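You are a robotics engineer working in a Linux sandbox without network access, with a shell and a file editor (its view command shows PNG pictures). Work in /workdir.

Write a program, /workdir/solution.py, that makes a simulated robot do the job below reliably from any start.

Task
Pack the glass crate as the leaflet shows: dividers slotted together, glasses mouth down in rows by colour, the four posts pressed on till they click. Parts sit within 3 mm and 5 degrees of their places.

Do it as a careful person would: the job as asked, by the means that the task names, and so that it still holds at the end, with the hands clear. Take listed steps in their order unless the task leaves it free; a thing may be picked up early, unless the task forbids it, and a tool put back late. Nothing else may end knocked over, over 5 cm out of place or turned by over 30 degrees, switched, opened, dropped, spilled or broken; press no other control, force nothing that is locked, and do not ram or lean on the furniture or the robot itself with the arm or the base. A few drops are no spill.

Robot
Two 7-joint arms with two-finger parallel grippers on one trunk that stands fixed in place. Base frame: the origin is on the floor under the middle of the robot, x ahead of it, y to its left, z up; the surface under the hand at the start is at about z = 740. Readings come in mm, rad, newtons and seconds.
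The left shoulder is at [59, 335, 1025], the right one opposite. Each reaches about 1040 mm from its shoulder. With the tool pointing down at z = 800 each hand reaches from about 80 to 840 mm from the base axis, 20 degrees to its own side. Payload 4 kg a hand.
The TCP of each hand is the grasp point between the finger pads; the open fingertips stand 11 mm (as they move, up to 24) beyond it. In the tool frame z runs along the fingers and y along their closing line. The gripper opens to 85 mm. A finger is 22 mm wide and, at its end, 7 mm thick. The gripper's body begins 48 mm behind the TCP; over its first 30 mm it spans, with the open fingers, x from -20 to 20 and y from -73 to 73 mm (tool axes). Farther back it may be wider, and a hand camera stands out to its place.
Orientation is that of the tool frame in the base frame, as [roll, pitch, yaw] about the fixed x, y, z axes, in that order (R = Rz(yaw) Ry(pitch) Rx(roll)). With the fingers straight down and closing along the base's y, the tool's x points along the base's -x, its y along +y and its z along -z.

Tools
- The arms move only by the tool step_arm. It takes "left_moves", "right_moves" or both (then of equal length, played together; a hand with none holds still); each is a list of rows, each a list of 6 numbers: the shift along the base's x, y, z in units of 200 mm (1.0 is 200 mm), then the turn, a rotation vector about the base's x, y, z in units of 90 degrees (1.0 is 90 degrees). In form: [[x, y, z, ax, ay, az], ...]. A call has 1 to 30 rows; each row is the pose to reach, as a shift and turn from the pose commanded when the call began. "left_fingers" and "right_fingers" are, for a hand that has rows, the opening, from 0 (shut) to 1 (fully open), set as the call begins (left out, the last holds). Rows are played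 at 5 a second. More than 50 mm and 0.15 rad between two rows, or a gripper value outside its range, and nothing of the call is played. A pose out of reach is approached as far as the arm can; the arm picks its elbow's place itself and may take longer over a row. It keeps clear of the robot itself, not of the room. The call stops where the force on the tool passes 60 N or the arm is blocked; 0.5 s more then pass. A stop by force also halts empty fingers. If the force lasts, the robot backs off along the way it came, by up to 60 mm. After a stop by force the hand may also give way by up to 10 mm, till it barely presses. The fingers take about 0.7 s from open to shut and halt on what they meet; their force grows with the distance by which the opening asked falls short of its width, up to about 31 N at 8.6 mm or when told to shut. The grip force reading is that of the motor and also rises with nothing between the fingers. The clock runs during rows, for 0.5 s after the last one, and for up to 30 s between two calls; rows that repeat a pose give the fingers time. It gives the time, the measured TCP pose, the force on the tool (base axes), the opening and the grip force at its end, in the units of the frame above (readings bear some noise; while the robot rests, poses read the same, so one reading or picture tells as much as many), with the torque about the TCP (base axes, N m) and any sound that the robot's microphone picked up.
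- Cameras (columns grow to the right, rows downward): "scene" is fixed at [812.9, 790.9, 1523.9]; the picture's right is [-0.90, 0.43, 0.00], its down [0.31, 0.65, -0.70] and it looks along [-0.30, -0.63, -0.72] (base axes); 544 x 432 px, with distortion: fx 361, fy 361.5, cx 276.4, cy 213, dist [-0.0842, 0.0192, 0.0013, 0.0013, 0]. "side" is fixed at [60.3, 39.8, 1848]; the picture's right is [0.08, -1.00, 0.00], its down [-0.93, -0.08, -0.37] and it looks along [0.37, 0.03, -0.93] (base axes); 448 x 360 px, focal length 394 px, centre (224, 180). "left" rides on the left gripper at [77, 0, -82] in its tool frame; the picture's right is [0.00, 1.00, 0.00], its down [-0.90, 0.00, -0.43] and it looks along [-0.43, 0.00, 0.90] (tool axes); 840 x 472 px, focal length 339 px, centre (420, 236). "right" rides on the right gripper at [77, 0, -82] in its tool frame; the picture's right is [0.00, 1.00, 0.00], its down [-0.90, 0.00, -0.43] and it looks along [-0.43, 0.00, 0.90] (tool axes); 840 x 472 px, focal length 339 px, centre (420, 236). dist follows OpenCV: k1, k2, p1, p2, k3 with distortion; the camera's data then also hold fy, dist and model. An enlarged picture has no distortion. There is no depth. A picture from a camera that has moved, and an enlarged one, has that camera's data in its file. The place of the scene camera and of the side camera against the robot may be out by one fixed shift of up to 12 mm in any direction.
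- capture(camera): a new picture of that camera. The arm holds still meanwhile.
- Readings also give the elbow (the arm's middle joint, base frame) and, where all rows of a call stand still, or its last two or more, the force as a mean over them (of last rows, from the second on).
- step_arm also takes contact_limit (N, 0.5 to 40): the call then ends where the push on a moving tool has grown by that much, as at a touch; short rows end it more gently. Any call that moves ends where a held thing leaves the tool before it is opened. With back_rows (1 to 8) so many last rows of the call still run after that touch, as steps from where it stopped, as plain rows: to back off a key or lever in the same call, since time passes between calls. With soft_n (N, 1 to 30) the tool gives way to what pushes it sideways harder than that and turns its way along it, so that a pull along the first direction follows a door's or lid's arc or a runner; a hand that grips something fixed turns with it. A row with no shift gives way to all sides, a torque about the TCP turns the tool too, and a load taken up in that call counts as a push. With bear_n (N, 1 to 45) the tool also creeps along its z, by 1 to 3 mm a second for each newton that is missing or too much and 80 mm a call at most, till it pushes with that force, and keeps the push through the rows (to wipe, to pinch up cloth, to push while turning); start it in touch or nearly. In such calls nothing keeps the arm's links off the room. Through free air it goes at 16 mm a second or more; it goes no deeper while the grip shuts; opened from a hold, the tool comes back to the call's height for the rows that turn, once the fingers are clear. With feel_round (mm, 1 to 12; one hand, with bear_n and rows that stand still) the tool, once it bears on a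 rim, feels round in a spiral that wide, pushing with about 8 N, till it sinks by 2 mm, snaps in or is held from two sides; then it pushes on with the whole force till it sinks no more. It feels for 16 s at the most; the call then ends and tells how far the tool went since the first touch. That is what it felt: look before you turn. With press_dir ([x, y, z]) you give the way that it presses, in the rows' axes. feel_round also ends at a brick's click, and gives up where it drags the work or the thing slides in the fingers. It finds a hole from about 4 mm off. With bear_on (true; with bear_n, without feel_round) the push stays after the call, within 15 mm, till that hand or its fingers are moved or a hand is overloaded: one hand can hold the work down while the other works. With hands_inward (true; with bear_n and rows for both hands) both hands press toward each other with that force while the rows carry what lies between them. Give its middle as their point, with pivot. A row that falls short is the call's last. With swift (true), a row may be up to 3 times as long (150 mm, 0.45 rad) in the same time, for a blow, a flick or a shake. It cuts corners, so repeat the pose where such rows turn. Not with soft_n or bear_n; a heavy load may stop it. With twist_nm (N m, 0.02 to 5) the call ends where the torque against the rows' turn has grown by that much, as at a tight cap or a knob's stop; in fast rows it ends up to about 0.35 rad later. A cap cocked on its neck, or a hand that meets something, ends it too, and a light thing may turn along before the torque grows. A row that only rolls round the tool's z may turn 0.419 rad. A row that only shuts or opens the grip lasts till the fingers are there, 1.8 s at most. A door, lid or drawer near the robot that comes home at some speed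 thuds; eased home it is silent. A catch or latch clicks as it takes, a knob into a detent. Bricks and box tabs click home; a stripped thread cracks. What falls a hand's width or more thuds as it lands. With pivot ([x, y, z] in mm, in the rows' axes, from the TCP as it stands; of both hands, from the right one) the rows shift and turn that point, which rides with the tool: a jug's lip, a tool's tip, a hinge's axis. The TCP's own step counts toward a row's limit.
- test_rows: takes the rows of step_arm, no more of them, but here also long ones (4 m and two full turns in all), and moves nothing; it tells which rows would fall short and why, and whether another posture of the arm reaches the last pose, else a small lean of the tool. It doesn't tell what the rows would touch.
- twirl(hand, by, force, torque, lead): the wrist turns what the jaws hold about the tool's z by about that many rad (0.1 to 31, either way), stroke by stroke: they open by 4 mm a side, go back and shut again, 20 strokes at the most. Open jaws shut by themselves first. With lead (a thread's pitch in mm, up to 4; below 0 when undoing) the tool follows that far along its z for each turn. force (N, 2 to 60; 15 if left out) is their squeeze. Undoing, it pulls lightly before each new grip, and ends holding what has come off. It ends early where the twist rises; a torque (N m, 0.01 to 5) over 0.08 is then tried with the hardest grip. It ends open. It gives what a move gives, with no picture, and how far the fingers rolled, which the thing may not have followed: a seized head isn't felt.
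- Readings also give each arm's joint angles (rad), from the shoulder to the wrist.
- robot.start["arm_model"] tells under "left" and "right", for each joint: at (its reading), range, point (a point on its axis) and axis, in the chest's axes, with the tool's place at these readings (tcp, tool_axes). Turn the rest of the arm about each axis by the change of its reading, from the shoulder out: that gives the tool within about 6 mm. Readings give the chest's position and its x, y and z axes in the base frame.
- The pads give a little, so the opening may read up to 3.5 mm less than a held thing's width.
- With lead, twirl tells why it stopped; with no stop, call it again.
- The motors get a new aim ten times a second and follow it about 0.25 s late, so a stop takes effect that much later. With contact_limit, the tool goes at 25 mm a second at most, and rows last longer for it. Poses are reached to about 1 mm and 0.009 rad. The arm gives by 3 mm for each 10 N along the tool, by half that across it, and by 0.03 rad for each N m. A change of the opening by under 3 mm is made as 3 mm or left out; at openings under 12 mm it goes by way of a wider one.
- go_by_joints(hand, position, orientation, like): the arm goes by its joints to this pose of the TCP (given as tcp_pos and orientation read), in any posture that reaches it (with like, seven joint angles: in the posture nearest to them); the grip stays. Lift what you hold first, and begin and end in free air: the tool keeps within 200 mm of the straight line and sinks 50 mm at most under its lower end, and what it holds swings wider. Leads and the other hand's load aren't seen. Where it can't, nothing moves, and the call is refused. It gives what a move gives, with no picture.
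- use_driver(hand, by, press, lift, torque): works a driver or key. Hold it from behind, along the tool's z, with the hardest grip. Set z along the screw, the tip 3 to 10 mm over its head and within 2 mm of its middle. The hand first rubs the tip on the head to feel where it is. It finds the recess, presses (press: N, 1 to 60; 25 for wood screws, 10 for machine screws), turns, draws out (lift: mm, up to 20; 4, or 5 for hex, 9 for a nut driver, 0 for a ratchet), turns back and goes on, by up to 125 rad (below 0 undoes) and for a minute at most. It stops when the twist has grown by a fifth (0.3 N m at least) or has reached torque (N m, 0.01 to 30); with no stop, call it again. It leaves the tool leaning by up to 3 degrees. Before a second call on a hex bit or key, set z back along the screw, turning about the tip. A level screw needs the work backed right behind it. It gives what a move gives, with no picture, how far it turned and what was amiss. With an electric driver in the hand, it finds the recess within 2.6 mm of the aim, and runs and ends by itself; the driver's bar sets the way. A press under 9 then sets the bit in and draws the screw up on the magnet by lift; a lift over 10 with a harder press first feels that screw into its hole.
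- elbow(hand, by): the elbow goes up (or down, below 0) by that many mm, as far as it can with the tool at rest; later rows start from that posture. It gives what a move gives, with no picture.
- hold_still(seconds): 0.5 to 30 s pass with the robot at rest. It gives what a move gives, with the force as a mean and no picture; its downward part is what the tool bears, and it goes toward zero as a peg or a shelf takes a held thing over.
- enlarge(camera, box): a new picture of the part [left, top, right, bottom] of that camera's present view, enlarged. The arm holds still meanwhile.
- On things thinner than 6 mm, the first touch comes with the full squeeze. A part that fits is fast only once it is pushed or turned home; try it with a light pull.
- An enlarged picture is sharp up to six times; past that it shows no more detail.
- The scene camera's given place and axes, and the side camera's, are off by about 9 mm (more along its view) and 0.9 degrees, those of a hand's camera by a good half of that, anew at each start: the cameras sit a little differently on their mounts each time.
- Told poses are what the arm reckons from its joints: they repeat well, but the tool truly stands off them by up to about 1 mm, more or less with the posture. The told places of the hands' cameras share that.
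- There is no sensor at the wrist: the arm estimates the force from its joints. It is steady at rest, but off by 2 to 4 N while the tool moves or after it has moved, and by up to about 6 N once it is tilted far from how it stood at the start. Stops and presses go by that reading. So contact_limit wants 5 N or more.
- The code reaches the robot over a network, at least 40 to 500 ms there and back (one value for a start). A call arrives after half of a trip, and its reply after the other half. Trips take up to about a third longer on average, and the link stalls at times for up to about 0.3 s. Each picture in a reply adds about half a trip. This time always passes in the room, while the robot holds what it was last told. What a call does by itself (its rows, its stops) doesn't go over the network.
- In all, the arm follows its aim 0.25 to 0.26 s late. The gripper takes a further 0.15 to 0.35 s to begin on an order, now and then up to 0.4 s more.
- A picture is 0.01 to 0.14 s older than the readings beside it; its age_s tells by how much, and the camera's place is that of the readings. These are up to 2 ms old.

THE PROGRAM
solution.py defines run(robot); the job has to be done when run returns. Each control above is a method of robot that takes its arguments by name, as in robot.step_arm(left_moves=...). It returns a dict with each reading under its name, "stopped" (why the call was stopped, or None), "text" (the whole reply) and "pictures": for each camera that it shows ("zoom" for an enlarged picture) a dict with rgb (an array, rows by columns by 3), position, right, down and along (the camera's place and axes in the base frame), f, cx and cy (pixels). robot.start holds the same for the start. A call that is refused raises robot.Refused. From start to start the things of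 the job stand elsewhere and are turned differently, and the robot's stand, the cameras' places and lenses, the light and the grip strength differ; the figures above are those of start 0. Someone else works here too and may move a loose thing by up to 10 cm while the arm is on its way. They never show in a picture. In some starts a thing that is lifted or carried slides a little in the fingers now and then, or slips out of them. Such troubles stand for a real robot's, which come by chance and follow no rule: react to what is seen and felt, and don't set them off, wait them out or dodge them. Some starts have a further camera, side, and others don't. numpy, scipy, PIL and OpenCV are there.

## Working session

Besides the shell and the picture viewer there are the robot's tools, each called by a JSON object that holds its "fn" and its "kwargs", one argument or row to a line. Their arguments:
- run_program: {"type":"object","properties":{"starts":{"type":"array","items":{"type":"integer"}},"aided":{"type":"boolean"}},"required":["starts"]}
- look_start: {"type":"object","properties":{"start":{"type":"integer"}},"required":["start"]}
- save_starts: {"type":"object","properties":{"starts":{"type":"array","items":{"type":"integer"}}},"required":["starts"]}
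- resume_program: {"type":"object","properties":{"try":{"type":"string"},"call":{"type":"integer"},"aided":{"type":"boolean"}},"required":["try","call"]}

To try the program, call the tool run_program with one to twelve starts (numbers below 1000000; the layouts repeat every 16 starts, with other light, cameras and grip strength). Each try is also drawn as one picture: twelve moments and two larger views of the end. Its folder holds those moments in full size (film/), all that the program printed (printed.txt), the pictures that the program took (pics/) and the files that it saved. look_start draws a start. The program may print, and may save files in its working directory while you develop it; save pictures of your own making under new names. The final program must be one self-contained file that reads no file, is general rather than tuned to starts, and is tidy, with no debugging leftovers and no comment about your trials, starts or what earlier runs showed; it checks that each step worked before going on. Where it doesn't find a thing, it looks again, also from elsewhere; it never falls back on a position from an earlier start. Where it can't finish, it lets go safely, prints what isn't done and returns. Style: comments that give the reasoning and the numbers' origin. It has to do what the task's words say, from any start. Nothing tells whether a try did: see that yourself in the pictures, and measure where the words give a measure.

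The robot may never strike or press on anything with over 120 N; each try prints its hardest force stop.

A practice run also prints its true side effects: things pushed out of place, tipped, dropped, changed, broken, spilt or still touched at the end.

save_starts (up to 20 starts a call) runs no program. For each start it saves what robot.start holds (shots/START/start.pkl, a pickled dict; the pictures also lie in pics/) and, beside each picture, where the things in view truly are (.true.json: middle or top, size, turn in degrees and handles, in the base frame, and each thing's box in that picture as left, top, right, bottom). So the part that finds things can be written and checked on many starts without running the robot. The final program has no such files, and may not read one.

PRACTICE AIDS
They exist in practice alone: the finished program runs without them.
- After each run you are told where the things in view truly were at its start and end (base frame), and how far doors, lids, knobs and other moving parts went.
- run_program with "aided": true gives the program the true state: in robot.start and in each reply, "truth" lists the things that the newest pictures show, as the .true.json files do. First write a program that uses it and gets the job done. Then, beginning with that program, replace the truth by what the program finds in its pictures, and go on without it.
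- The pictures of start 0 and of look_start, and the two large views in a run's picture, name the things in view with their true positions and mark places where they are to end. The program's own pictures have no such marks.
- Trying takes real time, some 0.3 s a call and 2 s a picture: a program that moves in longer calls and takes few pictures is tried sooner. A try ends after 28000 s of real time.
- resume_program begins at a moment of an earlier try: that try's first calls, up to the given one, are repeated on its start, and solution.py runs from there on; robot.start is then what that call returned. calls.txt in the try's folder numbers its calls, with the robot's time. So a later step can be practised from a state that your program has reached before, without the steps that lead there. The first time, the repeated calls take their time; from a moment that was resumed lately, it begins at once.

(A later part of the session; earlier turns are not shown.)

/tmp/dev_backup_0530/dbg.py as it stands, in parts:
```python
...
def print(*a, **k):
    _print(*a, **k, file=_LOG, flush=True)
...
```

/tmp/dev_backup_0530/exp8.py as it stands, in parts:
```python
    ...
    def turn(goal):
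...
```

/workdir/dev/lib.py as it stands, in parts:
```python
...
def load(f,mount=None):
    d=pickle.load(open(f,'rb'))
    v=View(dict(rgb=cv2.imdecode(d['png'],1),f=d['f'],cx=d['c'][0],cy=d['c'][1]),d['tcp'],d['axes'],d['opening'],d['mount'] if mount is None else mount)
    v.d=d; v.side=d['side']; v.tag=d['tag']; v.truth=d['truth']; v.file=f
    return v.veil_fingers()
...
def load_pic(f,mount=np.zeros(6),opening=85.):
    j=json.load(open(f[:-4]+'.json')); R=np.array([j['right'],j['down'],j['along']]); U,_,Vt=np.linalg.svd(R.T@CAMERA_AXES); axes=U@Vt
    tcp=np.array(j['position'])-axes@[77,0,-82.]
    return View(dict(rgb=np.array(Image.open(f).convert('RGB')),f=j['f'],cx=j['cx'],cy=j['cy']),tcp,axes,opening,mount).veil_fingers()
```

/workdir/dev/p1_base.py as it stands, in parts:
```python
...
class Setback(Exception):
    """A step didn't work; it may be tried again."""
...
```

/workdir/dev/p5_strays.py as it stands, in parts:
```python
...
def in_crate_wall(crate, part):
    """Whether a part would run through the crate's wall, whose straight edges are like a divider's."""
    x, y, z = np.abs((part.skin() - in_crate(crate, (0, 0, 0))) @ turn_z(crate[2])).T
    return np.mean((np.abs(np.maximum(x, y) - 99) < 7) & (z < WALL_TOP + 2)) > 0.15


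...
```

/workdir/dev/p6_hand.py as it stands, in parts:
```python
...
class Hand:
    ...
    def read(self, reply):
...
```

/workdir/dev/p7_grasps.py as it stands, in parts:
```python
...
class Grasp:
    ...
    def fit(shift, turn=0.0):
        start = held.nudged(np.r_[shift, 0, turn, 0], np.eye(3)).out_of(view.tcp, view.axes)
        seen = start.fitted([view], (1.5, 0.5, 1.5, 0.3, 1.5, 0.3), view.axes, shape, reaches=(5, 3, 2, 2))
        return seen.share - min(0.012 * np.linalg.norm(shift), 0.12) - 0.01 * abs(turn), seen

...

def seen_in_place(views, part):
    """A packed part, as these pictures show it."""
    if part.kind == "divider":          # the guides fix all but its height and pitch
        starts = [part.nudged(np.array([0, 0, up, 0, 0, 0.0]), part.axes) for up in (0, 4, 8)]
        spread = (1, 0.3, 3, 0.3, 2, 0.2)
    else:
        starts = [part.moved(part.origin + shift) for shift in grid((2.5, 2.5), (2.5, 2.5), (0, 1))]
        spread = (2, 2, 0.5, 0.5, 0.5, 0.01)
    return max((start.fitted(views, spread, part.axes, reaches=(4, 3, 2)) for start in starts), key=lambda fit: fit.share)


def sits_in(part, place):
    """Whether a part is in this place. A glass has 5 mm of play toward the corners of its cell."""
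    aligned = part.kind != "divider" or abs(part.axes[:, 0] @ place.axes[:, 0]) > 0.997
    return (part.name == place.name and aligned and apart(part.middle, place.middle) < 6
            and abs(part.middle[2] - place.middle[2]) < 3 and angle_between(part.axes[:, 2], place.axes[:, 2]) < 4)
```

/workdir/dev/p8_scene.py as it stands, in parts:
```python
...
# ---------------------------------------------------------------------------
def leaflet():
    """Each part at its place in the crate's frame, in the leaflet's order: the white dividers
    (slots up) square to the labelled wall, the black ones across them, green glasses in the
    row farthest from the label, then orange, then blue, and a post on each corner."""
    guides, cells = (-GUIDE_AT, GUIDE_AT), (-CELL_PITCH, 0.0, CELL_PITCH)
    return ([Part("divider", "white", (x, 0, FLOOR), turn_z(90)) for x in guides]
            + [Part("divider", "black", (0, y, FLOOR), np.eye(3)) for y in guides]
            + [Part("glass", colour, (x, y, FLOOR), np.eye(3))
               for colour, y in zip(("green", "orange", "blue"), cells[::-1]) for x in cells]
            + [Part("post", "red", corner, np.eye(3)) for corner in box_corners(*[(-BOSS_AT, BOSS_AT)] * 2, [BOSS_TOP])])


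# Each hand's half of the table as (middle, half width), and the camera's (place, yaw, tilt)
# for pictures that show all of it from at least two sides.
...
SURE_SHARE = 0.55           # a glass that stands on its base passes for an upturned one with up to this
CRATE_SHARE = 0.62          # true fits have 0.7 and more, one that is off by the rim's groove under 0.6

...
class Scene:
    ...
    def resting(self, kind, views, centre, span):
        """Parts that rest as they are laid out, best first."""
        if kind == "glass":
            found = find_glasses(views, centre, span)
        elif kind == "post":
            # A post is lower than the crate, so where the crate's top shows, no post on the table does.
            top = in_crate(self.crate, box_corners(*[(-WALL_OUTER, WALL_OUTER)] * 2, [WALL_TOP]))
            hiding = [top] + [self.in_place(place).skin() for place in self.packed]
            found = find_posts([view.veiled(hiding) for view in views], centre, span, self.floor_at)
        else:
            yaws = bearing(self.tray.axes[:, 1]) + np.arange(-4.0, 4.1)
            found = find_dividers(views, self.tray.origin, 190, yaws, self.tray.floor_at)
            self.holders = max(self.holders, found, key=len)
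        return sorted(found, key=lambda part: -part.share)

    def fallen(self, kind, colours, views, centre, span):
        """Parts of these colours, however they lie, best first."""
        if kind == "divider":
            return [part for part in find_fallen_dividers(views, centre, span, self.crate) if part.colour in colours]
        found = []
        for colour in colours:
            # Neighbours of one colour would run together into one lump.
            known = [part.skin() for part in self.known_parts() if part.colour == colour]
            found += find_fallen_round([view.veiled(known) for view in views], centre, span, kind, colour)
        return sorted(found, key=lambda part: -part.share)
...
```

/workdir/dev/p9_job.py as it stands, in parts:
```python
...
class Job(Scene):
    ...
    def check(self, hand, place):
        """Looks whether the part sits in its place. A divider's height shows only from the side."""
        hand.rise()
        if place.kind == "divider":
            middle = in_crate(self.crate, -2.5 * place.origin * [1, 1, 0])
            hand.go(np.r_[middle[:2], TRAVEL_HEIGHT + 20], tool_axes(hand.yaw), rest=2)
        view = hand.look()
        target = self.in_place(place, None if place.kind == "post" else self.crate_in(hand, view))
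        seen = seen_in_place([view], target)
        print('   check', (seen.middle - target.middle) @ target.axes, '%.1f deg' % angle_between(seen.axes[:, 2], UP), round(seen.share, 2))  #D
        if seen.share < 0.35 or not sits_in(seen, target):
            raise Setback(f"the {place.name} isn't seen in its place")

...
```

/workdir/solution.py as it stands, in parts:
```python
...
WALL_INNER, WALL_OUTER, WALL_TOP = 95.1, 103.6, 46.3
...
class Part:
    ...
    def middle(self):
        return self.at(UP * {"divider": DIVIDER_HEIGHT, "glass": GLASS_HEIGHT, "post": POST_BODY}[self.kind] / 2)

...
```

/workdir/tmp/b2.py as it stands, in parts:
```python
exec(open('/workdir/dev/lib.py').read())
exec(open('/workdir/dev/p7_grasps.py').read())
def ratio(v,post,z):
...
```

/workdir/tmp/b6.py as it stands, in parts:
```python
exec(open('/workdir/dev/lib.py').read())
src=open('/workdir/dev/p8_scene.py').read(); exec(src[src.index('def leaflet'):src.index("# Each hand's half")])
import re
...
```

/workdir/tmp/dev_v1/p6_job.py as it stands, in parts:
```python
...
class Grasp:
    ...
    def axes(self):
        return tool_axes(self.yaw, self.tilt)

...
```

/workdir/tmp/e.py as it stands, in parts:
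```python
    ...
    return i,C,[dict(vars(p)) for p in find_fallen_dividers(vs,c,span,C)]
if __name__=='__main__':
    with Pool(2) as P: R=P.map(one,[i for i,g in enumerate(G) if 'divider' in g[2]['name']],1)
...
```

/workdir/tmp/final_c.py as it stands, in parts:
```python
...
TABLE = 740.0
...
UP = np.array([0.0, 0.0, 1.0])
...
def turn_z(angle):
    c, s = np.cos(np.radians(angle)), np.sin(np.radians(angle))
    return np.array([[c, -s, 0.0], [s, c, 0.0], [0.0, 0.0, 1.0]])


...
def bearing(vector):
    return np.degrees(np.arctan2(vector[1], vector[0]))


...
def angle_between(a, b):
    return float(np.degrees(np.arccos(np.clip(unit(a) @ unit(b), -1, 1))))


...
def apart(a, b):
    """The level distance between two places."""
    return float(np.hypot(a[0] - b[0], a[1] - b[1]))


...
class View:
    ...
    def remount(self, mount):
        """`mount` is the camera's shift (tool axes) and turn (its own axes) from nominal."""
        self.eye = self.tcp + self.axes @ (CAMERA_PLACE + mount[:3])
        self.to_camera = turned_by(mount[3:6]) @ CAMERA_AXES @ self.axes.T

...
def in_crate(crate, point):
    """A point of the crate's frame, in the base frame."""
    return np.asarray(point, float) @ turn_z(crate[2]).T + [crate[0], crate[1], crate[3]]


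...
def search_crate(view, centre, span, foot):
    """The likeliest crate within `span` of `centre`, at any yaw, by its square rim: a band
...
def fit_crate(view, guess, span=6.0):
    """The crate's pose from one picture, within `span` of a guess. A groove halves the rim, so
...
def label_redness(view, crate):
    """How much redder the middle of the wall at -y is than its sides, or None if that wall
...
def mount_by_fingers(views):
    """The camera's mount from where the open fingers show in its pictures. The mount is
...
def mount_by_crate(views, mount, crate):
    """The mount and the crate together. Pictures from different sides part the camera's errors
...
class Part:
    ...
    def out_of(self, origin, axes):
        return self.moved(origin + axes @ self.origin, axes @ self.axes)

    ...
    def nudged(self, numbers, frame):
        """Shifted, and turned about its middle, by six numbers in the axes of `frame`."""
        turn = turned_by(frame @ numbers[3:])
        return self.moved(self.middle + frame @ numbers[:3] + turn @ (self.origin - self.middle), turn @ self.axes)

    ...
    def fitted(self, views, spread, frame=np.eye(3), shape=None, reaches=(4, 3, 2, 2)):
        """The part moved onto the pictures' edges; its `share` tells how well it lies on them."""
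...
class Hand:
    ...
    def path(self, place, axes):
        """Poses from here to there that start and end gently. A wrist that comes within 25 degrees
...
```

```bash
cd /workdir && cat runs/026_start222/pics/154_left.json; grep -n "TRAVEL_HEIGHT =" -r dev/p*.py; sed -n '/def look(/,/def look_from/p' dev/p6_hand.py; sed -n '/def look_from/,/def close_on/p' dev/p6_hand.py | head -60; cat > tmp/a.py <<'E'
exec(open('/workdir/dev/lib.py').read())
P='/workdir/runs/026_start222/pics/'
for f in sorted(glob.glob(P+'*_left.png')+glob.glob(P+'*_right.png'))[:45]:
    v=load_pic(f); print(f[-13:], v.tcp.round(), np.round(v.axes[:,2],2), round(bearing(v.axes[:,0])))
E
python3 tmp/a.py
```

```text
{"position": [415.1, -108.4, 999.5], "right": [-0.9976, -0.0686, -0.0019], "down": [-0.0627, 0.8989, 0.4338], "along": [-0.028, 0.4328, -0.9011], "f": 338.7, "cx": 420.0, "cy": 236.0, "age_s": 0.019}dev/p6_hand.py:5:TRAVEL_HEIGHT = 900.0       # a held glass hangs 64 mm lower and still clears the others
dev/p6_hand.py:6:DIVIDER_TRAVEL_HEIGHT = 866.0       # it hangs 45 mm lower and meets nothing over 800 high
    def look(self):
        picture = self.robot.capture(camera=self.side)["pictures"][self.side]
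        return View(picture, self.tcp, self.axes, self.opening, self.mount).veil_fingers()

    def look_from(self, eye, axes):
    def look_from(self, eye, axes):
        """Brings the camera to `eye` and takes a picture once the arm is at rest."""
        self.rise()
        self.go(eye - axes @ CAMERA_PLACE, axes, None if self.held else FULLY_OPEN, rest=2)
        view = self.look()
        if self.held:
            view.veil(self.carried.skin())
        return view

    def look_at(self, place, height, yaw, back, obstacles=np.zeros((0, 3))):
        """A picture of a place on the table from about `height` over it and `back` before it,
        from the pose near this one that suits the arm best."""
        over, options = np.r_[place[:2], TABLE + height], []
        turns, tilts = range(-30, 31, 10), (0, -10, 10, -20, 20)
        for turn, tilt, higher, nearer in itertools.product(turns, tilts, (0, 70), range(0, 181, 60)):
            eye = over + higher * UP - back * heading(yaw) + nearer * heading(self.middle_yaw(over))
            axes = tool_axes(yaw + turn, tilt)
            tcp = eye - axes @ CAMERA_PLACE
            options.append((4 * self.strain(tcp, axes) ** 2 + abs(turn) / 60 + abs(tilt) / 30 + higher / 50 + nearer / 25
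                            + 15 - hand_clearance(tcp, axes, FULLY_OPEN, obstacles), (eye, axes)))
        return self.look_from(*cheapest(options))


/000_left.png [ 448.  110. 1052.] [-0. -0. -1.] -180
000_right.png [ 446. -311. 1082.] [ 0.  0. -1.] 180
/001_left.png [ 448.  110. 1052.] [ 0.  0. -1.] 180
/005_left.png [ 461.  420. 1088.] [ 0. -0. -1.] 0
006_right.png [ 446. -311. 1082.] [ 0.  0. -1.] 180
010_right.png [ 480. -351. 1090.] [-0. -0. -1.] 0
013_right.png [ 497. -150.  887.] [-0. -0. -1.] -87
017_right.png [483. -28. 888.] [ 0. -0. -1.] 4
020_right.png [485. -32. 888.] [-0. -0. -1.] 49
/026_left.png [482.  96. 887.] [-0.01  0.   -1.  ] 94
/031_left.png [366. -34. 887.] [ 0. -0. -1.] -176
/036_left.png [484. -22. 887.] [-0. -0. -1.] -42
/039_left.png [477. 196. 991.] [ 0.03 -0.08 -1.  ] -70
/042_left.png [358. 384. 985.] [ 0.12 -0.13 -0.98] -45
/044_left.png [ 497.  340. 1004.] [-0.09 -0.   -1.  ] 0
/047_left.png [477. 495. 991.] [ 0.03  0.08 -1.  ] 70
/052_left.png [472. 264. 841.] [ 0. -0. -1.] -83
/064_left.png [537.   8. 862.] [-0.  0. -1.] 4
/078_left.png [ 495. -107.  918.] [ 0.  0. -1.] 4
/081_left.png [418. 257. 841.] [ 0. -0. -1.] -83
/091_left.png [541. -56. 863.] [ 0. -0. -1.] 4
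/103_left.png [484.  52. 918.] [ 0.  0. -1.] 3
/107_left.png [527. 271. 840.] [ 0.  0. -1.] -83
/117_left.png [461. -77. 864.] [ 0.  0. -1.] -86
/129_left.png [569. -21. 917.] [-0.  0. -1.] -87
/132_left.png [581. 276. 839.] [ 0.    0.01 -1.  ] -83
/143_left.png [525. -74. 863.] [ 0.  0. -1.] -87
/154_left.png [410. -31. 918.] [ 0.  0. -1.] -86
158_right.png [550. -22. 928.] [ 0. -0. -1.] 32
160_right.png [548. -60. 928.] [ 0.  0. -1.] -37
163_right.png [515.  -7. 929.] [-0.  0. -1.] 103
/168_left.png [478. 196. 990.] [ 0.04 -0.08 -1.  ] -70
/170_left.png [357. 384. 985.] [ 0.12 -0.12 -0.98] -45
/172_left.png [ 498.  341. 1004.] [-0.09  0.   -1.  ] 0
/175_left.png [477. 495. 990.] [ 0.03  0.08 -1.  ] 70
/177_left.png [515. -48. 927.] [ 0.   -0.01 -1.  ] -40
/180_left.png [479. -57. 927.] [ 0.  0. -1.] -110
/183_left.png [519. -10. 927.] [ 0.    0.01 -1.  ] 30
187_right.png [ 502.  -87. 1012.] [ 0.03  0.08 -1.  ] 75
190_right.png [ 396. -344. 1006.] [ 0.12  0.13 -0.98] 45
192_right.png [ 483. -282. 1018.] [ 0.   -0.01 -1.  ] 0
194_right.png [ 695. -252. 1017.] [ 0.34  0.   -0.94] 0
197_right.png [ 624. -361. 1007.] [ 0.05 -0.17 -0.98] -75
200_right.png [ 501. -354. 1011.] [ 0.02 -0.09 -1.  ] -75
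204_right.png [539. -13. 928.] [ 0. -0. -1.] 59
```

```bash
cd /workdir && cat > dev/t_check.py <<'E'
exec(open('/workdir/dev/lib.py').read())
src=open('/workdir/dev/p7_grasps.py').read(); exec(src[src.index('def seen_in_place'):])
src=open('/workdir/dev/p8_scene.py').read(); exec(src[src.index('def leaflet'):src.index('# Each hand')])
def prep(run):
    P=run+'/pics/'; cache='/workdir/tmp/prep_'+os.path.basename(run)+'.pkl'
    if os.path.exists(cache): return pickle.load(open(cache,'rb'))
    M={}; L={s:sorted(glob.glob(P+f'*_{s}.png')) for s in('left','right')}
    for s in L:
        M[s],_=mount_by_fingers([load_pic(f) for f in L[s][1:3]])
    v=load_pic(L['right'][3],M['right'])
    crate,sh=fit_crate(v,search_crate(v,v.eye[:2],200,TABLE))
    red={}
    for s in('right','left'):
        vs=[load_pic(f,M[s]) for f in L[s][3:6]]
        M[s],crate,sh=mount_by_crate(vs,M[s],crate)
        for v in vs:
            v.remount(M[s])
            for t in(0,90,180,270):
                r=label_redness(v,crate+[0,0,t,0])
                if r is not None: red[t]=max(r,red.get(t,0))
    crate[2]+=max(red,key=red.get)
    pickle.dump((M,crate,sh),open(cache,'wb'))
    return M,crate,sh
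def in_place(p,crate): return p.out_of(in_crate(crate,(0,0,0)),turn_z(crate[2]))
def checks(run):
    M,crate,sh=prep(run); out=[]
    for f in sorted(glob.glob(run+'/pics/*_left.png'))[6:]:
        v=load_pic(f,M['left'],16.)
        if abs(v.tcp[2]-918.5)<3 and abs(apart(v.tcp,crate[:2])-80)<8 and v.axes[2,2]<-0.995: out.append(v); v.f=f
    return out,crate
if __name__=='__main__':
  for run in sorted(glob.glob('/workdir/runs/02[56]_start*')):
    vs,crate=checks(run); row=[]
    for v in vs:
        c,sh=fit_crate(v,crate)
        k=int(np.argmin([apart(in_crate(crate,-2.5*p.origin*[1,1,0]),v.tcp) for p in leaflet()[:4]]))
        res=[]
        for j,p in enumerate(leaflet()[:4]):
            if j<k: continue
            t=in_place(p,c); s=seen_in_place([v],t)
            res.append('%.2f%s'%(s.share,'+' if sits_in(s,t) else '-'))
        row.append(f'{k}:'+res[0]+' ('+' '.join(res[1:])+')')
    print(run[-3:],' | '.join(row),flush=True)
E
timeout 570 python3 dev/t_check.py
```

```text
200 0:0.86+ (0.25+ 0.43- 0.38-) | 1:0.94+ (0.38- 0.40-) | 2:0.88+ (0.35-) | 3:0.91+ ()
201 0:0.89+ (0.13+ 0.29- 0.23-) | 1:0.87+ (0.41- 0.23-) | 2:0.87+ (0.17-) | 3:0.83+ ()
202 0:0.93+ (0.11+ 0.39- 0.27+) | 1:0.93+ (0.28- 0.24-) | 2:0.92+ (0.20-) | 3:0.89+ ()
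203 0:0.88+ (0.12- 0.29- 0.24-) | 1:0.90+ (0.31- 0.25-) | 2:0.88+ (0.16-) | 3:0.84+ ()
204 0:0.90+ (0.10+ 0.35- 0.26-) | 1:0.93+ (0.26+ 0.24+) | 2:0.87+ (0.16+) | 3:0.92+ ()
205 0:0.90+ (0.14- 0.27- 0.31-) | 1:0.92+ (0.32+ 0.24-) | 2:0.81+ (0.21+) | 3:0.86+ ()
206 0:0.87+ (0.17- 0.31- 0.23-) | 1:0.94+ (0.28- 0.24-) | 2:0.80+ (0.23-) | 3:0.87+ ()
207 0:0.90+ (0.11- 0.23- 0.26-) | 1:0.95+ (0.22- 0.27-) | 2:0.85+ (0.23-) | 3:0.82+ ()
208 0:0.82+ (0.12- 0.26+ 0.28-) | 1:0.93+ (0.28+ 0.27+) | 2:0.95+ (0.18-) | 3:0.79+ ()
209 
210 0:0.85+ (0.15- 0.27- 0.30-) | 1:0.93+ (0.29- 0.32-) | 2:0.89+ (0.26-) | 3:0.89+ ()
211 0:0.84+ (0.10- 0.26+ 0.22-) | 1:0.94+ (0.29+ 0.26-) | 2:0.91+ (0.18-) | 3:0.88+ ()
212 0:0.88+ (0.19- 0.34- 0.44-) | 1:0.96+ (0.37+ 0.37-) | 2:0.87+ (0.31-) | 3:0.85+ ()
213 
214 0:0.93+ (0.10- 0.23- 0.25-) | 1:0.94+ (0.23+ 0.23+) | 2:0.81+ (0.17-) | 3:0.85+ ()
215 0:0.90+ (0.28+ 0.44+ 0.40-) | 1:0.94+ (0.52- 0.36-) | 2:0.87+ (0.33-) | 3:0.82+ ()
216 0:0.90+ (0.20- 0.40- 0.33+) | 1:0.91+ (0.35- 0.36+) | 2:0.88+ (0.27-) | 3:0.84+ ()
217 0:0.90+ (0.13- 0.22- 0.24-) | 1:0.89+ (0.28+ 0.27+) | 2:0.75+ (0.19-) | 3:0.85+ ()
218 0:0.85+ (0.17- 0.35- 0.25+) | 1:0.93+ (0.37- 0.30-) | 2:0.91+ (0.23+) | 3:0.90+ ()
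219 0:0.93+ (0.13- 0.30- 0.24+) | 1:0.92+ (0.31- 0.27-) | 2:0.91+ (0.18-) | 3:0.92+ ()
220 0:0.92+ (0.21- 0.49- 0.35+) | 1:0.85+ (0.43- 0.31-) | 2:0.94+ (0.20+) | 3:0.93+ ()
221 0:0.90+ (0.14- 0.23- 0.23-) | 1:0.94+ (0.25- 0.20-) | 2:0.93+ (0.18-) | 3:0.84+ ()
222 0:0.92+ (0.22+ 0.22+ 0.23-) | 1:0.93+ (0.23- 0.27-) | 2:0.82+ (0.19-) | 3:0.85+ ()
223 0:0.92+ (0.09- 0.31+ 0.23+) | 1:0.90+ (0.27- 0.25-) | 2:0.90+ (0.17-) | 3:0.92+ ()
```

```bash
cd /workdir && cat > tmp/a.py <<'E'
__name__='x'
exec(open('/workdir/dev/t_check.py').read())
run='/workdir/runs/026_start222'
M,crate,sh=prep(run); print(M,crate,sh)
for n,op in (('064',4),('078',16),('091',4),('103',16),('117',4),('129',16),('143',4),('154',16)):
    v=load_pic(f'{run}/pics/{n}_left.png',M['left'],op)
    c,sh=fit_crate(v,crate); print(n,c,round(sh,2))
    crate=np.r_[c[:3],crate[3]]
    if op==16:
        for p in leaflet()[:4]:
            t=in_place(p,c); s=seen_in_place([v],t)
            print('    ',p.name,(s.middle-t.middle)@t.axes,round(angle_between(s.axes[:,2],UP),1),round(s.share,2),sits_in(s,t))
t=in_place(leaflet()[3],c)
for up in (0,4,8):
    s=t.nudged(np.array([0,0,up,0,0,0.]),t.axes).fitted([v],(1,.3,3,.3,2,.2),t.axes,reaches=(4,3,2)); print(up,(s.middle-t.middle)@t.axes,round(s.share,3))
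print('--- perturbed')
rng=np.random.default_rng(0)
for i in range(30):
    v.remount(M['left']+rng.normal(size=6)*[.15,.15,.15,.05,.05,.05])
    c,sh=fit_crate(v,crate+rng.normal(size=4)*[.5,.5,.2,.3])
    t=in_place(leaflet()[3],c); s=seen_in_place([v],t)
    print(c,round(sh,2),(s.middle-t.middle)@t.axes,round(s.share,2),sits_in(s,t))
E
python3 tmp/a.py
```

```text
{'left': array([ -4.8 , -11.01,   9.87,  -0.24,   0.29,  -0.29]), 'right': array([ 2.03,  2.18, -0.92, -0.27,  0.12,  0.25])} [490.01 -26.66 273.69 738.24] 0.8642857142857143
064 [489.88 -26.86 273.67 737.83] 0.7
078 [489.56 -26.9  273.62 738.11] 0.86
     white divider [ 1.12 -0.23  1.24] 0.3 0.92 True
     white divider [ 0.8  -0.12  2.84] 1.7 0.21 True
     black divider [ 1.38 -0.26  0.35] 0.3 0.26 True
     black divider [ 0.36 -0.05  4.97] 0.4 0.23 False
091 [489.83 -26.83 273.64 738.03] 0.69
103 [489.71 -26.45 273.64 738.33] 0.85
     white divider [0.92 0.2  1.  ] 0.6 0.91 True
     white divider [ 1.28 -0.14  1.02] 0.3 0.92 True
     black divider [-0.64  0.06  6.51] 0.9 0.24 False
     black divider [-0.56 -0.14  7.32] 1.5 0.27 False
117 [490.23 -26.38 273.58 738.12] 0.77
129 [490.34 -26.71 273.69 737.97] 0.81
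     white divider [0.04 0.04 0.61] 0.4 0.85 True
     white divider [-0.71 -0.33 -0.87] 0.2 0.92 True
     black divider [ 1.07 -0.01  1.39] 0.5 0.81 True
     black divider [-0.28 -0.1  10.56] 1.8 0.19 False
143 [490.14 -26.64 273.59 737.94] 0.78
154 [490.12 -26.31 273.64 738.4 ] 0.89
     white divider [ 1.39 -0.37  1.68] 1.0 0.87 True
     white divider [ 0.15 -0.2  -0.86] 0.7 0.91 True
     black divider [ 0.81 -0.52  1.47] 2.9 0.74 True
     black divider [ 0.51 -0.4   3.02] 1.0 0.85 False
0 [ 0.52 -0.32  2.87] 0.847
4 [ 0.51 -0.4   3.02] 0.855
8 [ 0.63 -0.23  7.42] 0.331
--- perturbed
[490.03 -26.27 273.66 738.27] 0.89 [ 0.52 -0.32  2.91] 0.85 True
[489.81 -26.29 273.63 738.59] 0.88 [ 0.51 -0.33  2.96] 0.85 True
[490.1  -26.26 273.62 738.62] 0.89 [ 0.5  -0.39  2.95] 0.85 True
[490.18 -26.04 273.65 738.53] 0.89 [ 0.51 -0.39  2.99] 0.85 True
[489.91 -26.01 273.61 738.3 ] 0.89 [ 0.52 -0.33  2.83] 0.85 True
[490.02 -26.18 273.67 738.35] 0.88 [ 0.51 -0.38  3.09] 0.85 False
[490.37 -26.34 273.63 738.11] 0.89 [ 0.53 -0.33  2.84] 0.85 True
[490.37 -26.55 273.55 738.33] 0.89 [ 0.51 -0.39  2.96] 0.85 True
[489.98 -26.5  273.71 738.29] 0.88 [ 0.52 -0.33  2.91] 0.85 True
[489.99 -26.37 273.69 738.46] 0.89 [ 0.51 -0.39  2.99] 0.85 True
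[490.15 -26.69 273.58 738.36] 0.89 [ 0.51 -0.4   3.  ] 0.85 False
[490.22 -26.23 273.59 738.47] 0.89 [ 0.52 -0.32  2.84] 0.85 True
[489.99 -26.76 273.62 738.22] 0.89 [ 0.52 -0.33  2.89] 0.85 True
[490.06 -25.84 273.67 738.52] 0.89 [ 0.51 -0.39  2.97] 0.85 True
[490.1  -26.32 273.61 738.42] 0.89 [ 0.52 -0.33  2.85] 0.85 True
[490.08 -26.44 273.58 738.4 ] 0.89 [ 0.54 -0.33  2.91] 0.85 True
[490.57 -26.47 273.61 738.63] 0.89 [ 0.5  -0.4   2.92] 0.85 True
[490.24 -26.42 273.62 738.35] 0.89 [ 0.5  -0.4   2.98] 0.85 True
[490.19 -26.27 273.68 738.28] 0.89 [ 0.53 -0.32  2.89] 0.85 True
[490.28 -25.94 273.72 738.29] 0.89 [ 0.5  -0.39  2.99] 0.85 True
[490.35 -26.11 273.59 738.77] 0.89 [ 0.5  -0.4   2.97] 0.85 True
[489.73 -26.21 273.66 738.61] 0.88 [ 0.5 -0.4  3. ] 0.85 True
[490.34 -26.06 273.7  738.56] 0.89 [ 0.52 -0.32  2.87] 0.85 True
[489.98 -25.92 273.58 738.2 ] 0.87 [ 0.5  -0.38  3.14] 0.85 False
[490.59 -26.63 273.63 738.4 ] 0.89 [ 0.5  -0.4   2.91] 0.85 True
[490.33 -26.5  273.67 738.3 ] 0.89 [ 0.5  -0.39  2.95] 0.85 True
[490.22 -26.23 273.68 738.55] 0.89 [ 0.52 -0.33  2.84] 0.85 True
[489.8  -27.   273.67 738.32] 0.89 [ 0.52 -0.33  2.91] 0.85 True
[489.55 -26.45 273.7  738.14] 0.88 [ 0.5  -0.31  3.03] 0.86 False
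[490.11 -25.93 273.67 738.32] 0.89 [ 0.51 -0.39  3.06] 0.85 False
```

```bash
cd /workdir && sed -n '/^def in_crate_wall/,/^def [a-hj-z]/p' dev/p5_strays.py | head -14; sed -n '/^def showing/,/^def [a-r]/p' dev/p5_strays.py | head -8; cat > tmp/a.py <<'E'
__name__='x'
exec(open('/workdir/dev/t_check.py').read())
H=[]
for run in sorted(glob.glob('/workdir/runs/02[456]_start*')):
    try: vs,crate=checks(run)
    except Exception as e: print(run,e); continue
    row=[]
    for v in vs:
        c,sh=fit_crate(v,crate)
        k=int(np.argmin([apart(in_crate(crate,-2.5*p.origin*[1,1,0]),v.tcp) for p in leaflet()[:4]]))
        t=in_place(leaflet()[k],c); s=seen_in_place([v],t)
        row.append('%d: %.1f %.1fd'%(k,(s.middle-t.middle)[2],angle_between(s.axes[:,2],UP))); H.append(((s.middle-t.middle)[2],angle_between(s.axes[:,2],UP),s.share))
    print(run[-3:],' | '.join(row),flush=True)
H=np.array(H); print(len(H),np.percentile(H,[0,5,50,95,100],axis=0))
run='/workdir/runs/026_start222'
M,crate,sh=prep(run)
for names in (('013_right','017_right','020_right'),('026_left','031_left','036_left'),('158_right','160_right','163_right'),('177_left','180_left','183_left'),('204_right','206_right','209_right'),('223_left','225_left','228_left')):
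    vs=[load_pic(f'{run}/pics/{n}.png',M[n[4:]]) for n in names]
    for p in leaflet()[:4]:
        t=in_place(p,crate); s=seen_in_place(vs,t)
        print(names[0],p.name,(s.middle-t.middle)@t.axes,round(angle_between(s.axes[:,2],UP),1),round(s.share,2),sits_in(s,t),in_crate_wall(crate,s))
E
timeout 570 python3 tmp/a.py
```

```text
def in_crate_wall(crate, part):
    """Whether a part would run through the crate's wall, whose straight edges are like a divider's."""
    x, y, z = np.abs((part.skin() - in_crate(crate, (0, 0, 0))) @ turn_z(crate[2])).T
    return np.mean((np.abs(np.maximum(x, y) - 99) < 7) & (z < WALL_TOP + 2)) > 0.15


def plain_shares(views, divider):
def showing(views, place):
    """The pictures that have this place well inside their frame."""
    return [view for view in views if np.all(np.abs(view.project(place) - view.middle) < view.middle - 15)]


def has_colour(hue, colour):
108 0: 0.2 0.3d | 1: 0.7 0.3d | 2: 0.6 0.6d | 3: 0.2 0.5d
124 0: -0.2 0.2d | 1: 0.2 0.3d | 2: 0.5 0.2d | 3: 2.5 1.3d
126 0: 0.4 0.2d | 1: 1.7 0.3d | 2: 1.2 0.9d | 3: 0.3 0.5d
142 0: -0.2 0.4d | 1: 0.9 0.3d | 2: 0.8 0.6d | 3: 0.9 0.5d
t80 0: 1.1 0.4d | 1: 1.4 0.2d | 2: 0.7 0.5d | 3: 0.2 0.2d
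t82 0: 0.8 0.4d | 1: 1.0 0.2d | 2: 0.9 0.8d | 3: 0.0 0.3d
t83 0: -0.3 0.3d | 1: 0.9 0.4d | 2: 0.1 0.1d | 3: 0.2 0.6d
t85 0: 0.6 0.6d | 1: 0.2 0.5d | 2: 0.9 0.3d | 3: 1.2 0.3d
t86 0: 0.1 0.4d | 1: 0.4 0.4d | 2: 0.3 0.3d | 3: 0.2 0.5d
t88 0: -0.1 0.2d | 1: 1.0 0.3d | 2: 0.2 0.2d | 3: 1.3 0.5d
t89 0: -0.1 0.2d | 1: 1.1 0.3d | 2: 0.2 0.3d | 3: 2.2 0.5d
t90 0: 1.2 0.3d | 1: 0.8 0.3d | 2: 0.2 0.2d | 3: 1.8 1.0d
200 0: -0.7 0.2d | 1: 1.2 0.3d | 2: 0.3 0.3d | 3: 0.9 0.3d
201 0: 0.8 0.2d | 1: 0.7 0.6d | 2: 0.2 0.3d | 3: 1.6 0.5d
202 0: 1.0 0.3d | 1: 1.0 0.4d | 2: 0.5 0.2d | 3: 0.2 0.4d
203 0: 0.2 0.6d | 1: 1.5 0.4d | 2: 0.9 0.2d | 3: 1.6 1.3d
204 0: 1.1 0.4d | 1: 1.2 0.4d | 2: 0.7 0.9d | 3: -0.1 0.5d
205 0: 0.1 0.4d | 1: 2.1 0.4d | 2: 2.1 0.5d | 3: -0.1 0.3d
206 0: 0.3 0.3d | 1: 1.6 0.3d | 2: 0.3 0.3d | 3: 0.6 0.2d
207 0: -0.7 0.3d | 1: 1.6 0.5d | 2: 0.4 0.5d | 3: 1.8 1.2d
208 0: -0.3 0.2d | 1: 0.7 0.5d | 2: 0.7 0.4d | 3: 0.4 0.1d
209 
210 0: 0.4 0.6d | 1: 1.6 0.3d | 2: -0.2 0.3d | 3: 1.2 0.3d
211 0: -0.4 0.2d | 1: 1.3 0.6d | 2: 0.6 0.4d | 3: 1.3 0.3d
212 0: -0.3 0.3d | 1: 1.8 0.3d | 2: 1.1 0.8d | 3: -0.1 0.4d
213 
214 0: 0.2 0.4d | 1: 0.1 0.5d | 2: 0.1 0.1d | 3: 1.4 0.2d
215 0: 1.2 0.6d | 1: 0.3 0.4d | 2: -0.3 0.2d | 3: 1.7 1.0d
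216 0: 1.4 0.3d | 1: 1.5 0.5d | 2: 0.1 0.3d | 3: 0.9 0.3d
217 0: 0.5 0.6d | 1: 0.7 0.4d | 2: 0.1 0.1d | 3: 2.7 1.1d
218 0: 0.1 0.6d | 1: -0.1 0.3d | 2: 0.4 0.4d | 3: 1.3 0.3d
219 0: 0.3 0.6d | 1: 0.7 0.3d | 2: 0.1 0.4d | 3: 1.4 0.2d
220 0: 1.0 0.3d | 1: -0.4 0.3d | 2: 0.7 0.1d | 3: 0.3 0.6d
221 0: 0.4 0.4d | 1: 1.2 0.3d | 2: 0.3 0.2d | 3: 1.3 0.3d
222 0: 1.3 0.3d | 1: 1.1 0.4d | 2: 1.4 0.5d | 3: 2.8 1.0d
223 0: 0.0 0.4d | 1: 1.1 0.6d | 2: 0.2 0.2d | 3: 0.5 0.4d
136 [[-0.74  0.06  0.75]
 [-0.29  0.18  0.82]
 [ 0.66  0.34  0.9 ]
 [ 1.78  0.94  0.94]
 [ 2.85  1.34  0.98]]
013_right white divider [-0.76 -0.28  5.5 ] 0.6 0.32 False False
013_right white divider [-0.45 -0.12  1.68] 0.4 0.25 True False
013_right black divider [-0.23  0.13  8.69] 0.6 0.21 False False
013_right black divider [ 0.1  -0.41  1.97] 1.1 0.21 True False
026_left white divider [-0.36 -0.34  0.33] 0.6 0.17 True False
026_left white divider [-0.24 -0.44  8.46] 0.2 0.29 False False
026_left black divider [-0.8   0.45  4.18] 0.3 0.18 False False
026_left black divider [-0.75  0.32  8.58] 0.4 0.3 False False
158_right white divider [-0.99 -1.22  0.62] 0.3 0.9 True False
158_right white divider [-1.37 -1.94  0.73] 0.2 0.89 True False
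158_right black divider [ 0.36 -1.6   1.9 ] 0.4 0.81 True False
158_right black divider [-0.77 -0.57  1.16] 0.1 0.87 True False
177_left white divider [0.83 0.08 0.24] 0.4 0.86 True False
177_left white divider [-0.18 -0.56  0.05] 0.1 0.87 True False
177_left black divider [-1.12 -0.24  1.2 ] 0.5 0.82 True False
177_left black divider [0.68 0.83 1.1 ] 0.3 0.81 True False
204_right white divider [-1.24 -1.21  0.88] 0.1 0.92 True False
204_right white divider [-1.22 -1.65  1.39] 0.0 0.86 True False
204_right black divider [-0.07 -1.66  1.43] 0.7 0.85 True False
204_right black divider [ 0.33 -0.53  1.24] 0.2 0.88 True False
223_left white divider [-0.15 -0.17  0.31] 0.2 0.87 True False
223_left white divider [ 0.97 -0.67  0.67] 0.3 0.82 True False
223_left black divider [-0.34 -0.38  0.39] 0.1 0.77 True False
223_left black divider [-0.84  1.07  1.03] 1.3 0.77 True False
```

```bash
cd /workdir && cp -r dev /tmp/dev_backup_0750 && python3 - <<'E'
def sub(f,a,b):
    s=open(f).read(); assert s.count(a)==1,(f,a,s.count(a)); open(f,'w').write(s.replace(a,b))
sub('dev/p7_grasps.py','''    """Whether a part is in this place. A glass has 5 mm of play toward the corners of its cell."""
    aligned = part.kind != "divider" or abs(part.axes[:, 0] @ place.axes[:, 0]) > 0.997
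    return (part.name == place.name and aligned and apart(part.middle, place.middle) < 6
            and abs(part.middle[2] - place.middle[2]) < 3 and angle_between(part.axes[:, 2], place.axes[:, 2]) < 4)
''','''    """Whether a part is in this place. A glass has 5 mm of play toward the corners of its cell.
    Seen from one side, a divider's play in its guides passes for up to 3 mm of height; one that
    is caught stands 9 mm higher or more at its middle."""
    aligned = part.kind != "divider" or abs(part.axes[:, 0] @ place.axes[:, 0]) > 0.997
    low = abs(part.middle[2] - place.middle[2]) < (4.5 if part.kind == "divider" else 3)
    return (part.name == place.name and aligned and low and apart(part.middle, place.middle) < 6
            and angle_between(part.axes[:, 2], place.axes[:, 2]) < 4)
''')
sub('dev/p8_scene.py','''CRATE_SHARE = 0.62 ''','''SEATED_SHARE = 0.6          # a divider in its place has 0.75 and more, the empty place's shadows up to 0.5
CRATE_SHARE = 0.62 ''')
sub('dev/p8_scene.py','''        """Parts that rest as they are laid out, best first."""
''','''        """Parts that rest as they are laid out or packed, best first."""
''')
sub('dev/p8_scene.py','''            self.holders = max(self.holders, found, key=len)
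        return sorted(found, key=lambda part: -part.share)
''','''            self.holders = max(self.holders, found, key=len)
            if apart(centre, self.crate) < WALL_INNER:
                found = found + self.seated_dividers(views)
        return sorted(found, key=lambda part: -part.share)

    def seated_dividers(self, views):
        """Among the crate's many edges a divider doesn't stand out, so each place is tried in turn."""
        targets = [self.in_place(place) for place in self.places if place.kind == "divider"]
        fits = [seen_in_place(views, target) for target in targets]
        print('   seated', [(round(f.share, 2), round((f.middle - t.middle)[2], 1)) for f, t in zip(fits, targets)])  #D
        return [fit for fit, target in zip(fits, targets) if fit.share > SEATED_SHARE and sits_in(fit, target)]
''')
sub('dev/p9_job.py','''        if seen.share < 0.35 or not sits_in(seen, target):''','''        if seen.share < (SEATED_SHARE if place.kind == "divider" else 0.35) or not sits_in(seen, target):''')
E
sed -n '/^def same_part/,/^def still/p' dev/p8_scene.py; grep -n "def apart" -A3 dev/p1_base.py; cat dev/build.sh; sh dev/build.sh dev; cat >> solution.py <<'E'


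_check = Job.check
def _forced(self, hand, place):
    _check(self, hand, place)
    if place.kind == "divider":
        raise Setback("FORCED")
Job.check = _forced
_leaflet = leaflet
def leaflet():
    return _leaflet()[:5]
E
tail -30 solution.py
```

```text
def same_part(a, b):
    """Whether two finds would fill the same space."""
    if a.kind != b.kind:
        return False
    if a.kind == "divider":
        gap = np.abs((b.middle - a.middle) @ a.axes)
        return bool(np.all(gap < (DIVIDER_LENGTH / 2, 14, 20)) and abs(a.axes[:, 0] @ b.axes[:, 0]) > 0.97)
    return np.linalg.norm(a.middle - b.middle) < {"glass": 40, "post": 17}[a.kind]


def still_there(views, parts):
71:def apart(a, b):
72-    """The level distance between two places."""
73-    return float(np.hypot(a[0] - b[0], a[1] - b[1]))
74-
#!/bin/sh
# build.sh dev [extra]: with debug lines; build.sh: final
cd /workdir
if [ "$1" = dev ]; then shift; cat dev/p[1-9]_*.py dev/dbg.py "$@" > solution.py
else cat dev/p[1-9]_*.py | grep -v '#D$' > solution.py; fi
python3 -m py_compile solution.py
Hand.look = _look
_LOG = open('log.txt', 'w')
_print = print
def print(*a, **k):
    _print(*a, **k, file=_LOG, flush=True)
_read = Hand.read
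_JL = open('joints.txt', 'w')
def _read2(self, reply):
    t = reply.get('text', '')
    lines = [l for l in t.splitlines() if not l.startswith(('left_', 'right_', 'chest', 'time_s', 'left joints', 'right joints'))]
    lines = [l.replace('the force on the tool changed by as much as was asked; the commanded pose now lies on the row\'s line, as far along as the tool got', 'touch') for l in lines]
    lines = [l for l in lines if not l.endswith('touch')]
    if lines and reply is not self.robot.start:
        print('      [%s %.0f] %s' % (self.side, reply['time_s'], ' / '.join(lines)[:300]))
    try:
        return _read(self, reply)
    finally:
        _print(reply['time_s'], self.side, self.tcp, 'yaw %.0f' % self.yaw, np.array(reply[self.side + '_joint angles']), np.array(reply[self.side + '_elbow']), self.force, self.opening, file=_JL, flush=True)
Hand.read = _read2


_check = Job.check
def _forced(self, hand, place):
    _check(self, hand, place)
    if place.kind == "divider":
        raise Setback("FORCED")
Job.check = _forced
_leaflet = leaflet
def leaflet():
    return _leaflet()[:5]
```

{"fn": "run_program", "kwargs": {
  "starts": [222,217,215],
  "aided": true
}}

```text
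start 222: the program ran to its end; ended at 488 s after 241 calls; force stops 0; side effects: none; picture: runs/027_start222/film.png
truly, at the start (base frame, mm): glass crate middle [489.0, -27.0, 768.0], turned -87.0 degrees; white divider middle [469.0, 277.0, 766.0], turned -83.0 degrees; black divider middle [578.0, 290.0, 766.0], turned -83.0 degrees; white divider middle [414.0, 271.0, 766.0], turned -83.0 degrees; black divider middle [524.0, 283.0, 766.0], turned -83.0 degrees; green glass middle [340.0, -260.0, 781.0], turned -90.0 degrees; green glass middle [491.0, -451.0, 781.0], turned -63.0 degrees; green glass middle [559.0, -340.0, 781.0], turned -90.0 degrees; orange glass middle [340.0, -436.0, 781.0], turned -90.0 degrees; orange glass middle [440.0, -260.0, 781.0], turned -90.0 degrees; orange glass middle [680.0, -188.0, 773.0], turned -125.0 degrees; blue glass middle [362.0, -347.0, 781.0], turned 103.0 degrees; blue glass middle [440.0, -348.0, 781.0], turned -90.0 degrees; blue glass middle [688.0, -316.0, 773.0], turned -97.0 degrees; stacking post middle [316.0, 376.0, 759.0], turned 47.0 degrees; stacking post middle [358.0, 271.0, 759.0], turned 176.0 degrees
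truly, at the end (base frame, mm): glass crate middle [489.0, -27.0, 768.0], turned -87.0 degrees; white divider middle [488.0, 5.0, 765.0], turned 3.0 degrees; black divider middle [521.0, -26.0, 765.0], turned -87.0 degrees; white divider middle [491.0, -60.0, 765.0], turned 3.0 degrees; black divider middle [457.0, -30.0, 765.0], turned -86.0 degrees; green glass middle [340.0, -260.0, 781.0], turned -90.0 degrees; green glass middle [491.0, -451.0, 781.0], turned -63.0 degrees; green glass middle [549.0, 41.0, 780.0], turned -12.0 degrees; orange glass middle [340.0, -436.0, 781.0], turned -90.0 degrees; orange glass middle [440.0, -260.0, 781.0], turned -90.0 degrees; orange glass middle [680.0, -188.0, 773.0], turned -125.0 degrees; blue glass middle [362.0, -347.0, 781.0], turned 103.0 degrees; blue glass middle [440.0, -348.0, 781.0], turned -90.0 degrees; blue glass middle [688.0, -316.0, 773.0], turned -97.0 degrees; stacking post middle [316.0, 376.0, 759.0], turned 47.0 degrees; stacking post middle [358.0, 271.0, 759.0], turned 176.0 degrees

start 217: the program ran to its end; ended at 564 s after 252 calls; force stops 0; side effects: none; picture: runs/027_start217/film.png
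truly, at the start (base frame, mm): glass crate middle [522.0, 25.0, 768.0], turned -92.0 degrees; white divider middle [516.0, 305.0, 766.0], turned -93.0 degrees; black divider middle [626.0, 299.0, 766.0], turned -93.0 degrees; white divider middle [461.0, 308.0, 766.0], turned -93.0 degrees; black divider middle [571.0, 302.0, 766.0], turned -93.0 degrees; green glass middle [403.0, -173.0, 781.0], turned -34.0 degrees; green glass middle [490.0, -363.0, 781.0], turned -90.0 degrees; green glass middle [569.0, -268.0, 781.0], turned 89.0 degrees; orange glass middle [365.0, -360.0, 781.0], turned 92.0 degrees; orange glass middle [490.0, -187.0, 781.0], turned -90.0 degrees; orange glass middle [721.0, -176.0, 773.0], turned -70.0 degrees; blue glass middle [390.0, -275.0, 781.0], turned -90.0 degrees; blue glass middle [490.0, -275.0, 781.0], turned -90.0 degrees; blue glass middle [718.0, -268.0, 773.0], turned 111.0 degrees; stacking post middle [398.0, 533.0, 751.0], turned 114.0 degrees; stacking post middle [396.0, 322.0, 759.0], turned -14.0 degrees
truly, at the end (base frame, mm): glass crate middle [522.0, 25.0, 768.0], turned -92.0 degrees; white divider middle [521.0, -8.0, 765.0], turned -2.0 degrees; black divider middle [491.0, 26.0, 765.0], turned -92.0 degrees; white divider middle [523.0, 57.0, 765.0], turned -2.0 degrees; black divider middle [554.0, 24.0, 765.0], turned -92.0 degrees; green glass middle [587.0, 88.0, 780.0], turned -81.0 degrees; green glass middle [490.0, -363.0, 781.0], turned -90.0 degrees; green glass middle [569.0, -268.0, 781.0], turned 89.0 degrees; orange glass middle [365.0, -360.0, 781.0], turned 92.0 degrees; orange glass middle [490.0, -187.0, 781.0], turned -90.0 degrees; orange glass middle [721.0, -176.0, 773.0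], turned -70.0 degrees; blue glass middle [390.0, -275.0, 781.0], turned -90.0 degrees; blue glass middle [490.0, -275.0, 781.0], turned -90.0 degrees; blue glass middle [718.0, -268.0, 773.0], turned 111.0 degrees; stacking post middle [398.0, 533.0, 751.0], turned 114.0 degrees; stacking post middle [396.0, 324.0, 759.0], turned 72.0 degrees

start 215: the program ran to its end; ended at 487 s after 250 calls; force stops 0; side effects: none; picture: runs/027_start215/film.png
truly, at the start (base frame, mm): glass crate middle [613.0, 84.0, 768.0], turned 175.0 degrees; white divider middle [605.0, 375.0, 766.0], turned -90.0 degrees; black divider middle [715.0, 375.0, 766.0], turned -90.0 degrees; white divider middle [550.0, 375.0, 766.0], turned -90.0 degrees; black divider middle [660.0, 375.0, 766.0], turned -90.0 degrees; green glass middle [477.0, -165.0, 781.0], turned -84.0 degrees; green glass middle [596.0, -329.0, 781.0], turned -84.0 degrees; green glass middle [663.0, -228.0, 781.0], turned -135.0 degrees; orange glass middle [512.0, -325.0, 781.0], turned 170.0 degrees; orange glass middle [576.0, -154.0, 781.0], turned -84.0 degrees; orange glass middle [676.0, -143.0, 781.0], turned -84.0 degrees; blue glass middle [487.0, -252.0, 781.0], turned -84.0 degrees; blue glass middle [586.0, -241.0, 781.0], turned -84.0 degrees; blue glass middle [850.0, -238.0, 773.0], turned -19.0 degrees; stacking post middle [474.0, 443.0, 759.0], turned 134.0 degrees; stacking post middle [452.0, 406.0, 759.0], turned 25.0 degrees
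truly, at the end (base frame, mm): glass crate middle [613.0, 84.0, 768.0], turned 175.0 degrees; white divider middle [581.0, 88.0, 765.0], turned 85.0 degrees; black divider middle [609.0, 53.0, 765.0], turned -5.0 degrees; white divider middle [645.0, 82.0, 765.0], turned 85.0 degrees; black divider middle [616.0, 116.0, 765.0], turned 175.0 degrees; green glass middle [477.0, -165.0, 781.0], turned -84.0 degrees; green glass middle [596.0, -329.0, 781.0], turned -84.0 degrees; green glass middle [671.0, 15.0, 780.0], turned -95.0 degrees; orange glass middle [512.0, -325.0, 781.0], turned 170.0 degrees; orange glass middle [576.0, -154.0, 781.0], turned -84.0 degrees; orange glass middle [676.0, -143.0, 781.0], turned -84.0 degrees; blue glass middle [487.0, -252.0, 781.0], turned -84.0 degrees; blue glass middle [586.0, -241.0, 781.0], turned -84.0 degrees; blue glass middle [850.0, -238.0, 773.0], turned -19.0 degrees; stacking post middle [474.0, 443.0, 759.0], turned 134.0 degrees; stacking post middle [452.0, 406.0, 759.0], turned 25.0 degrees
```

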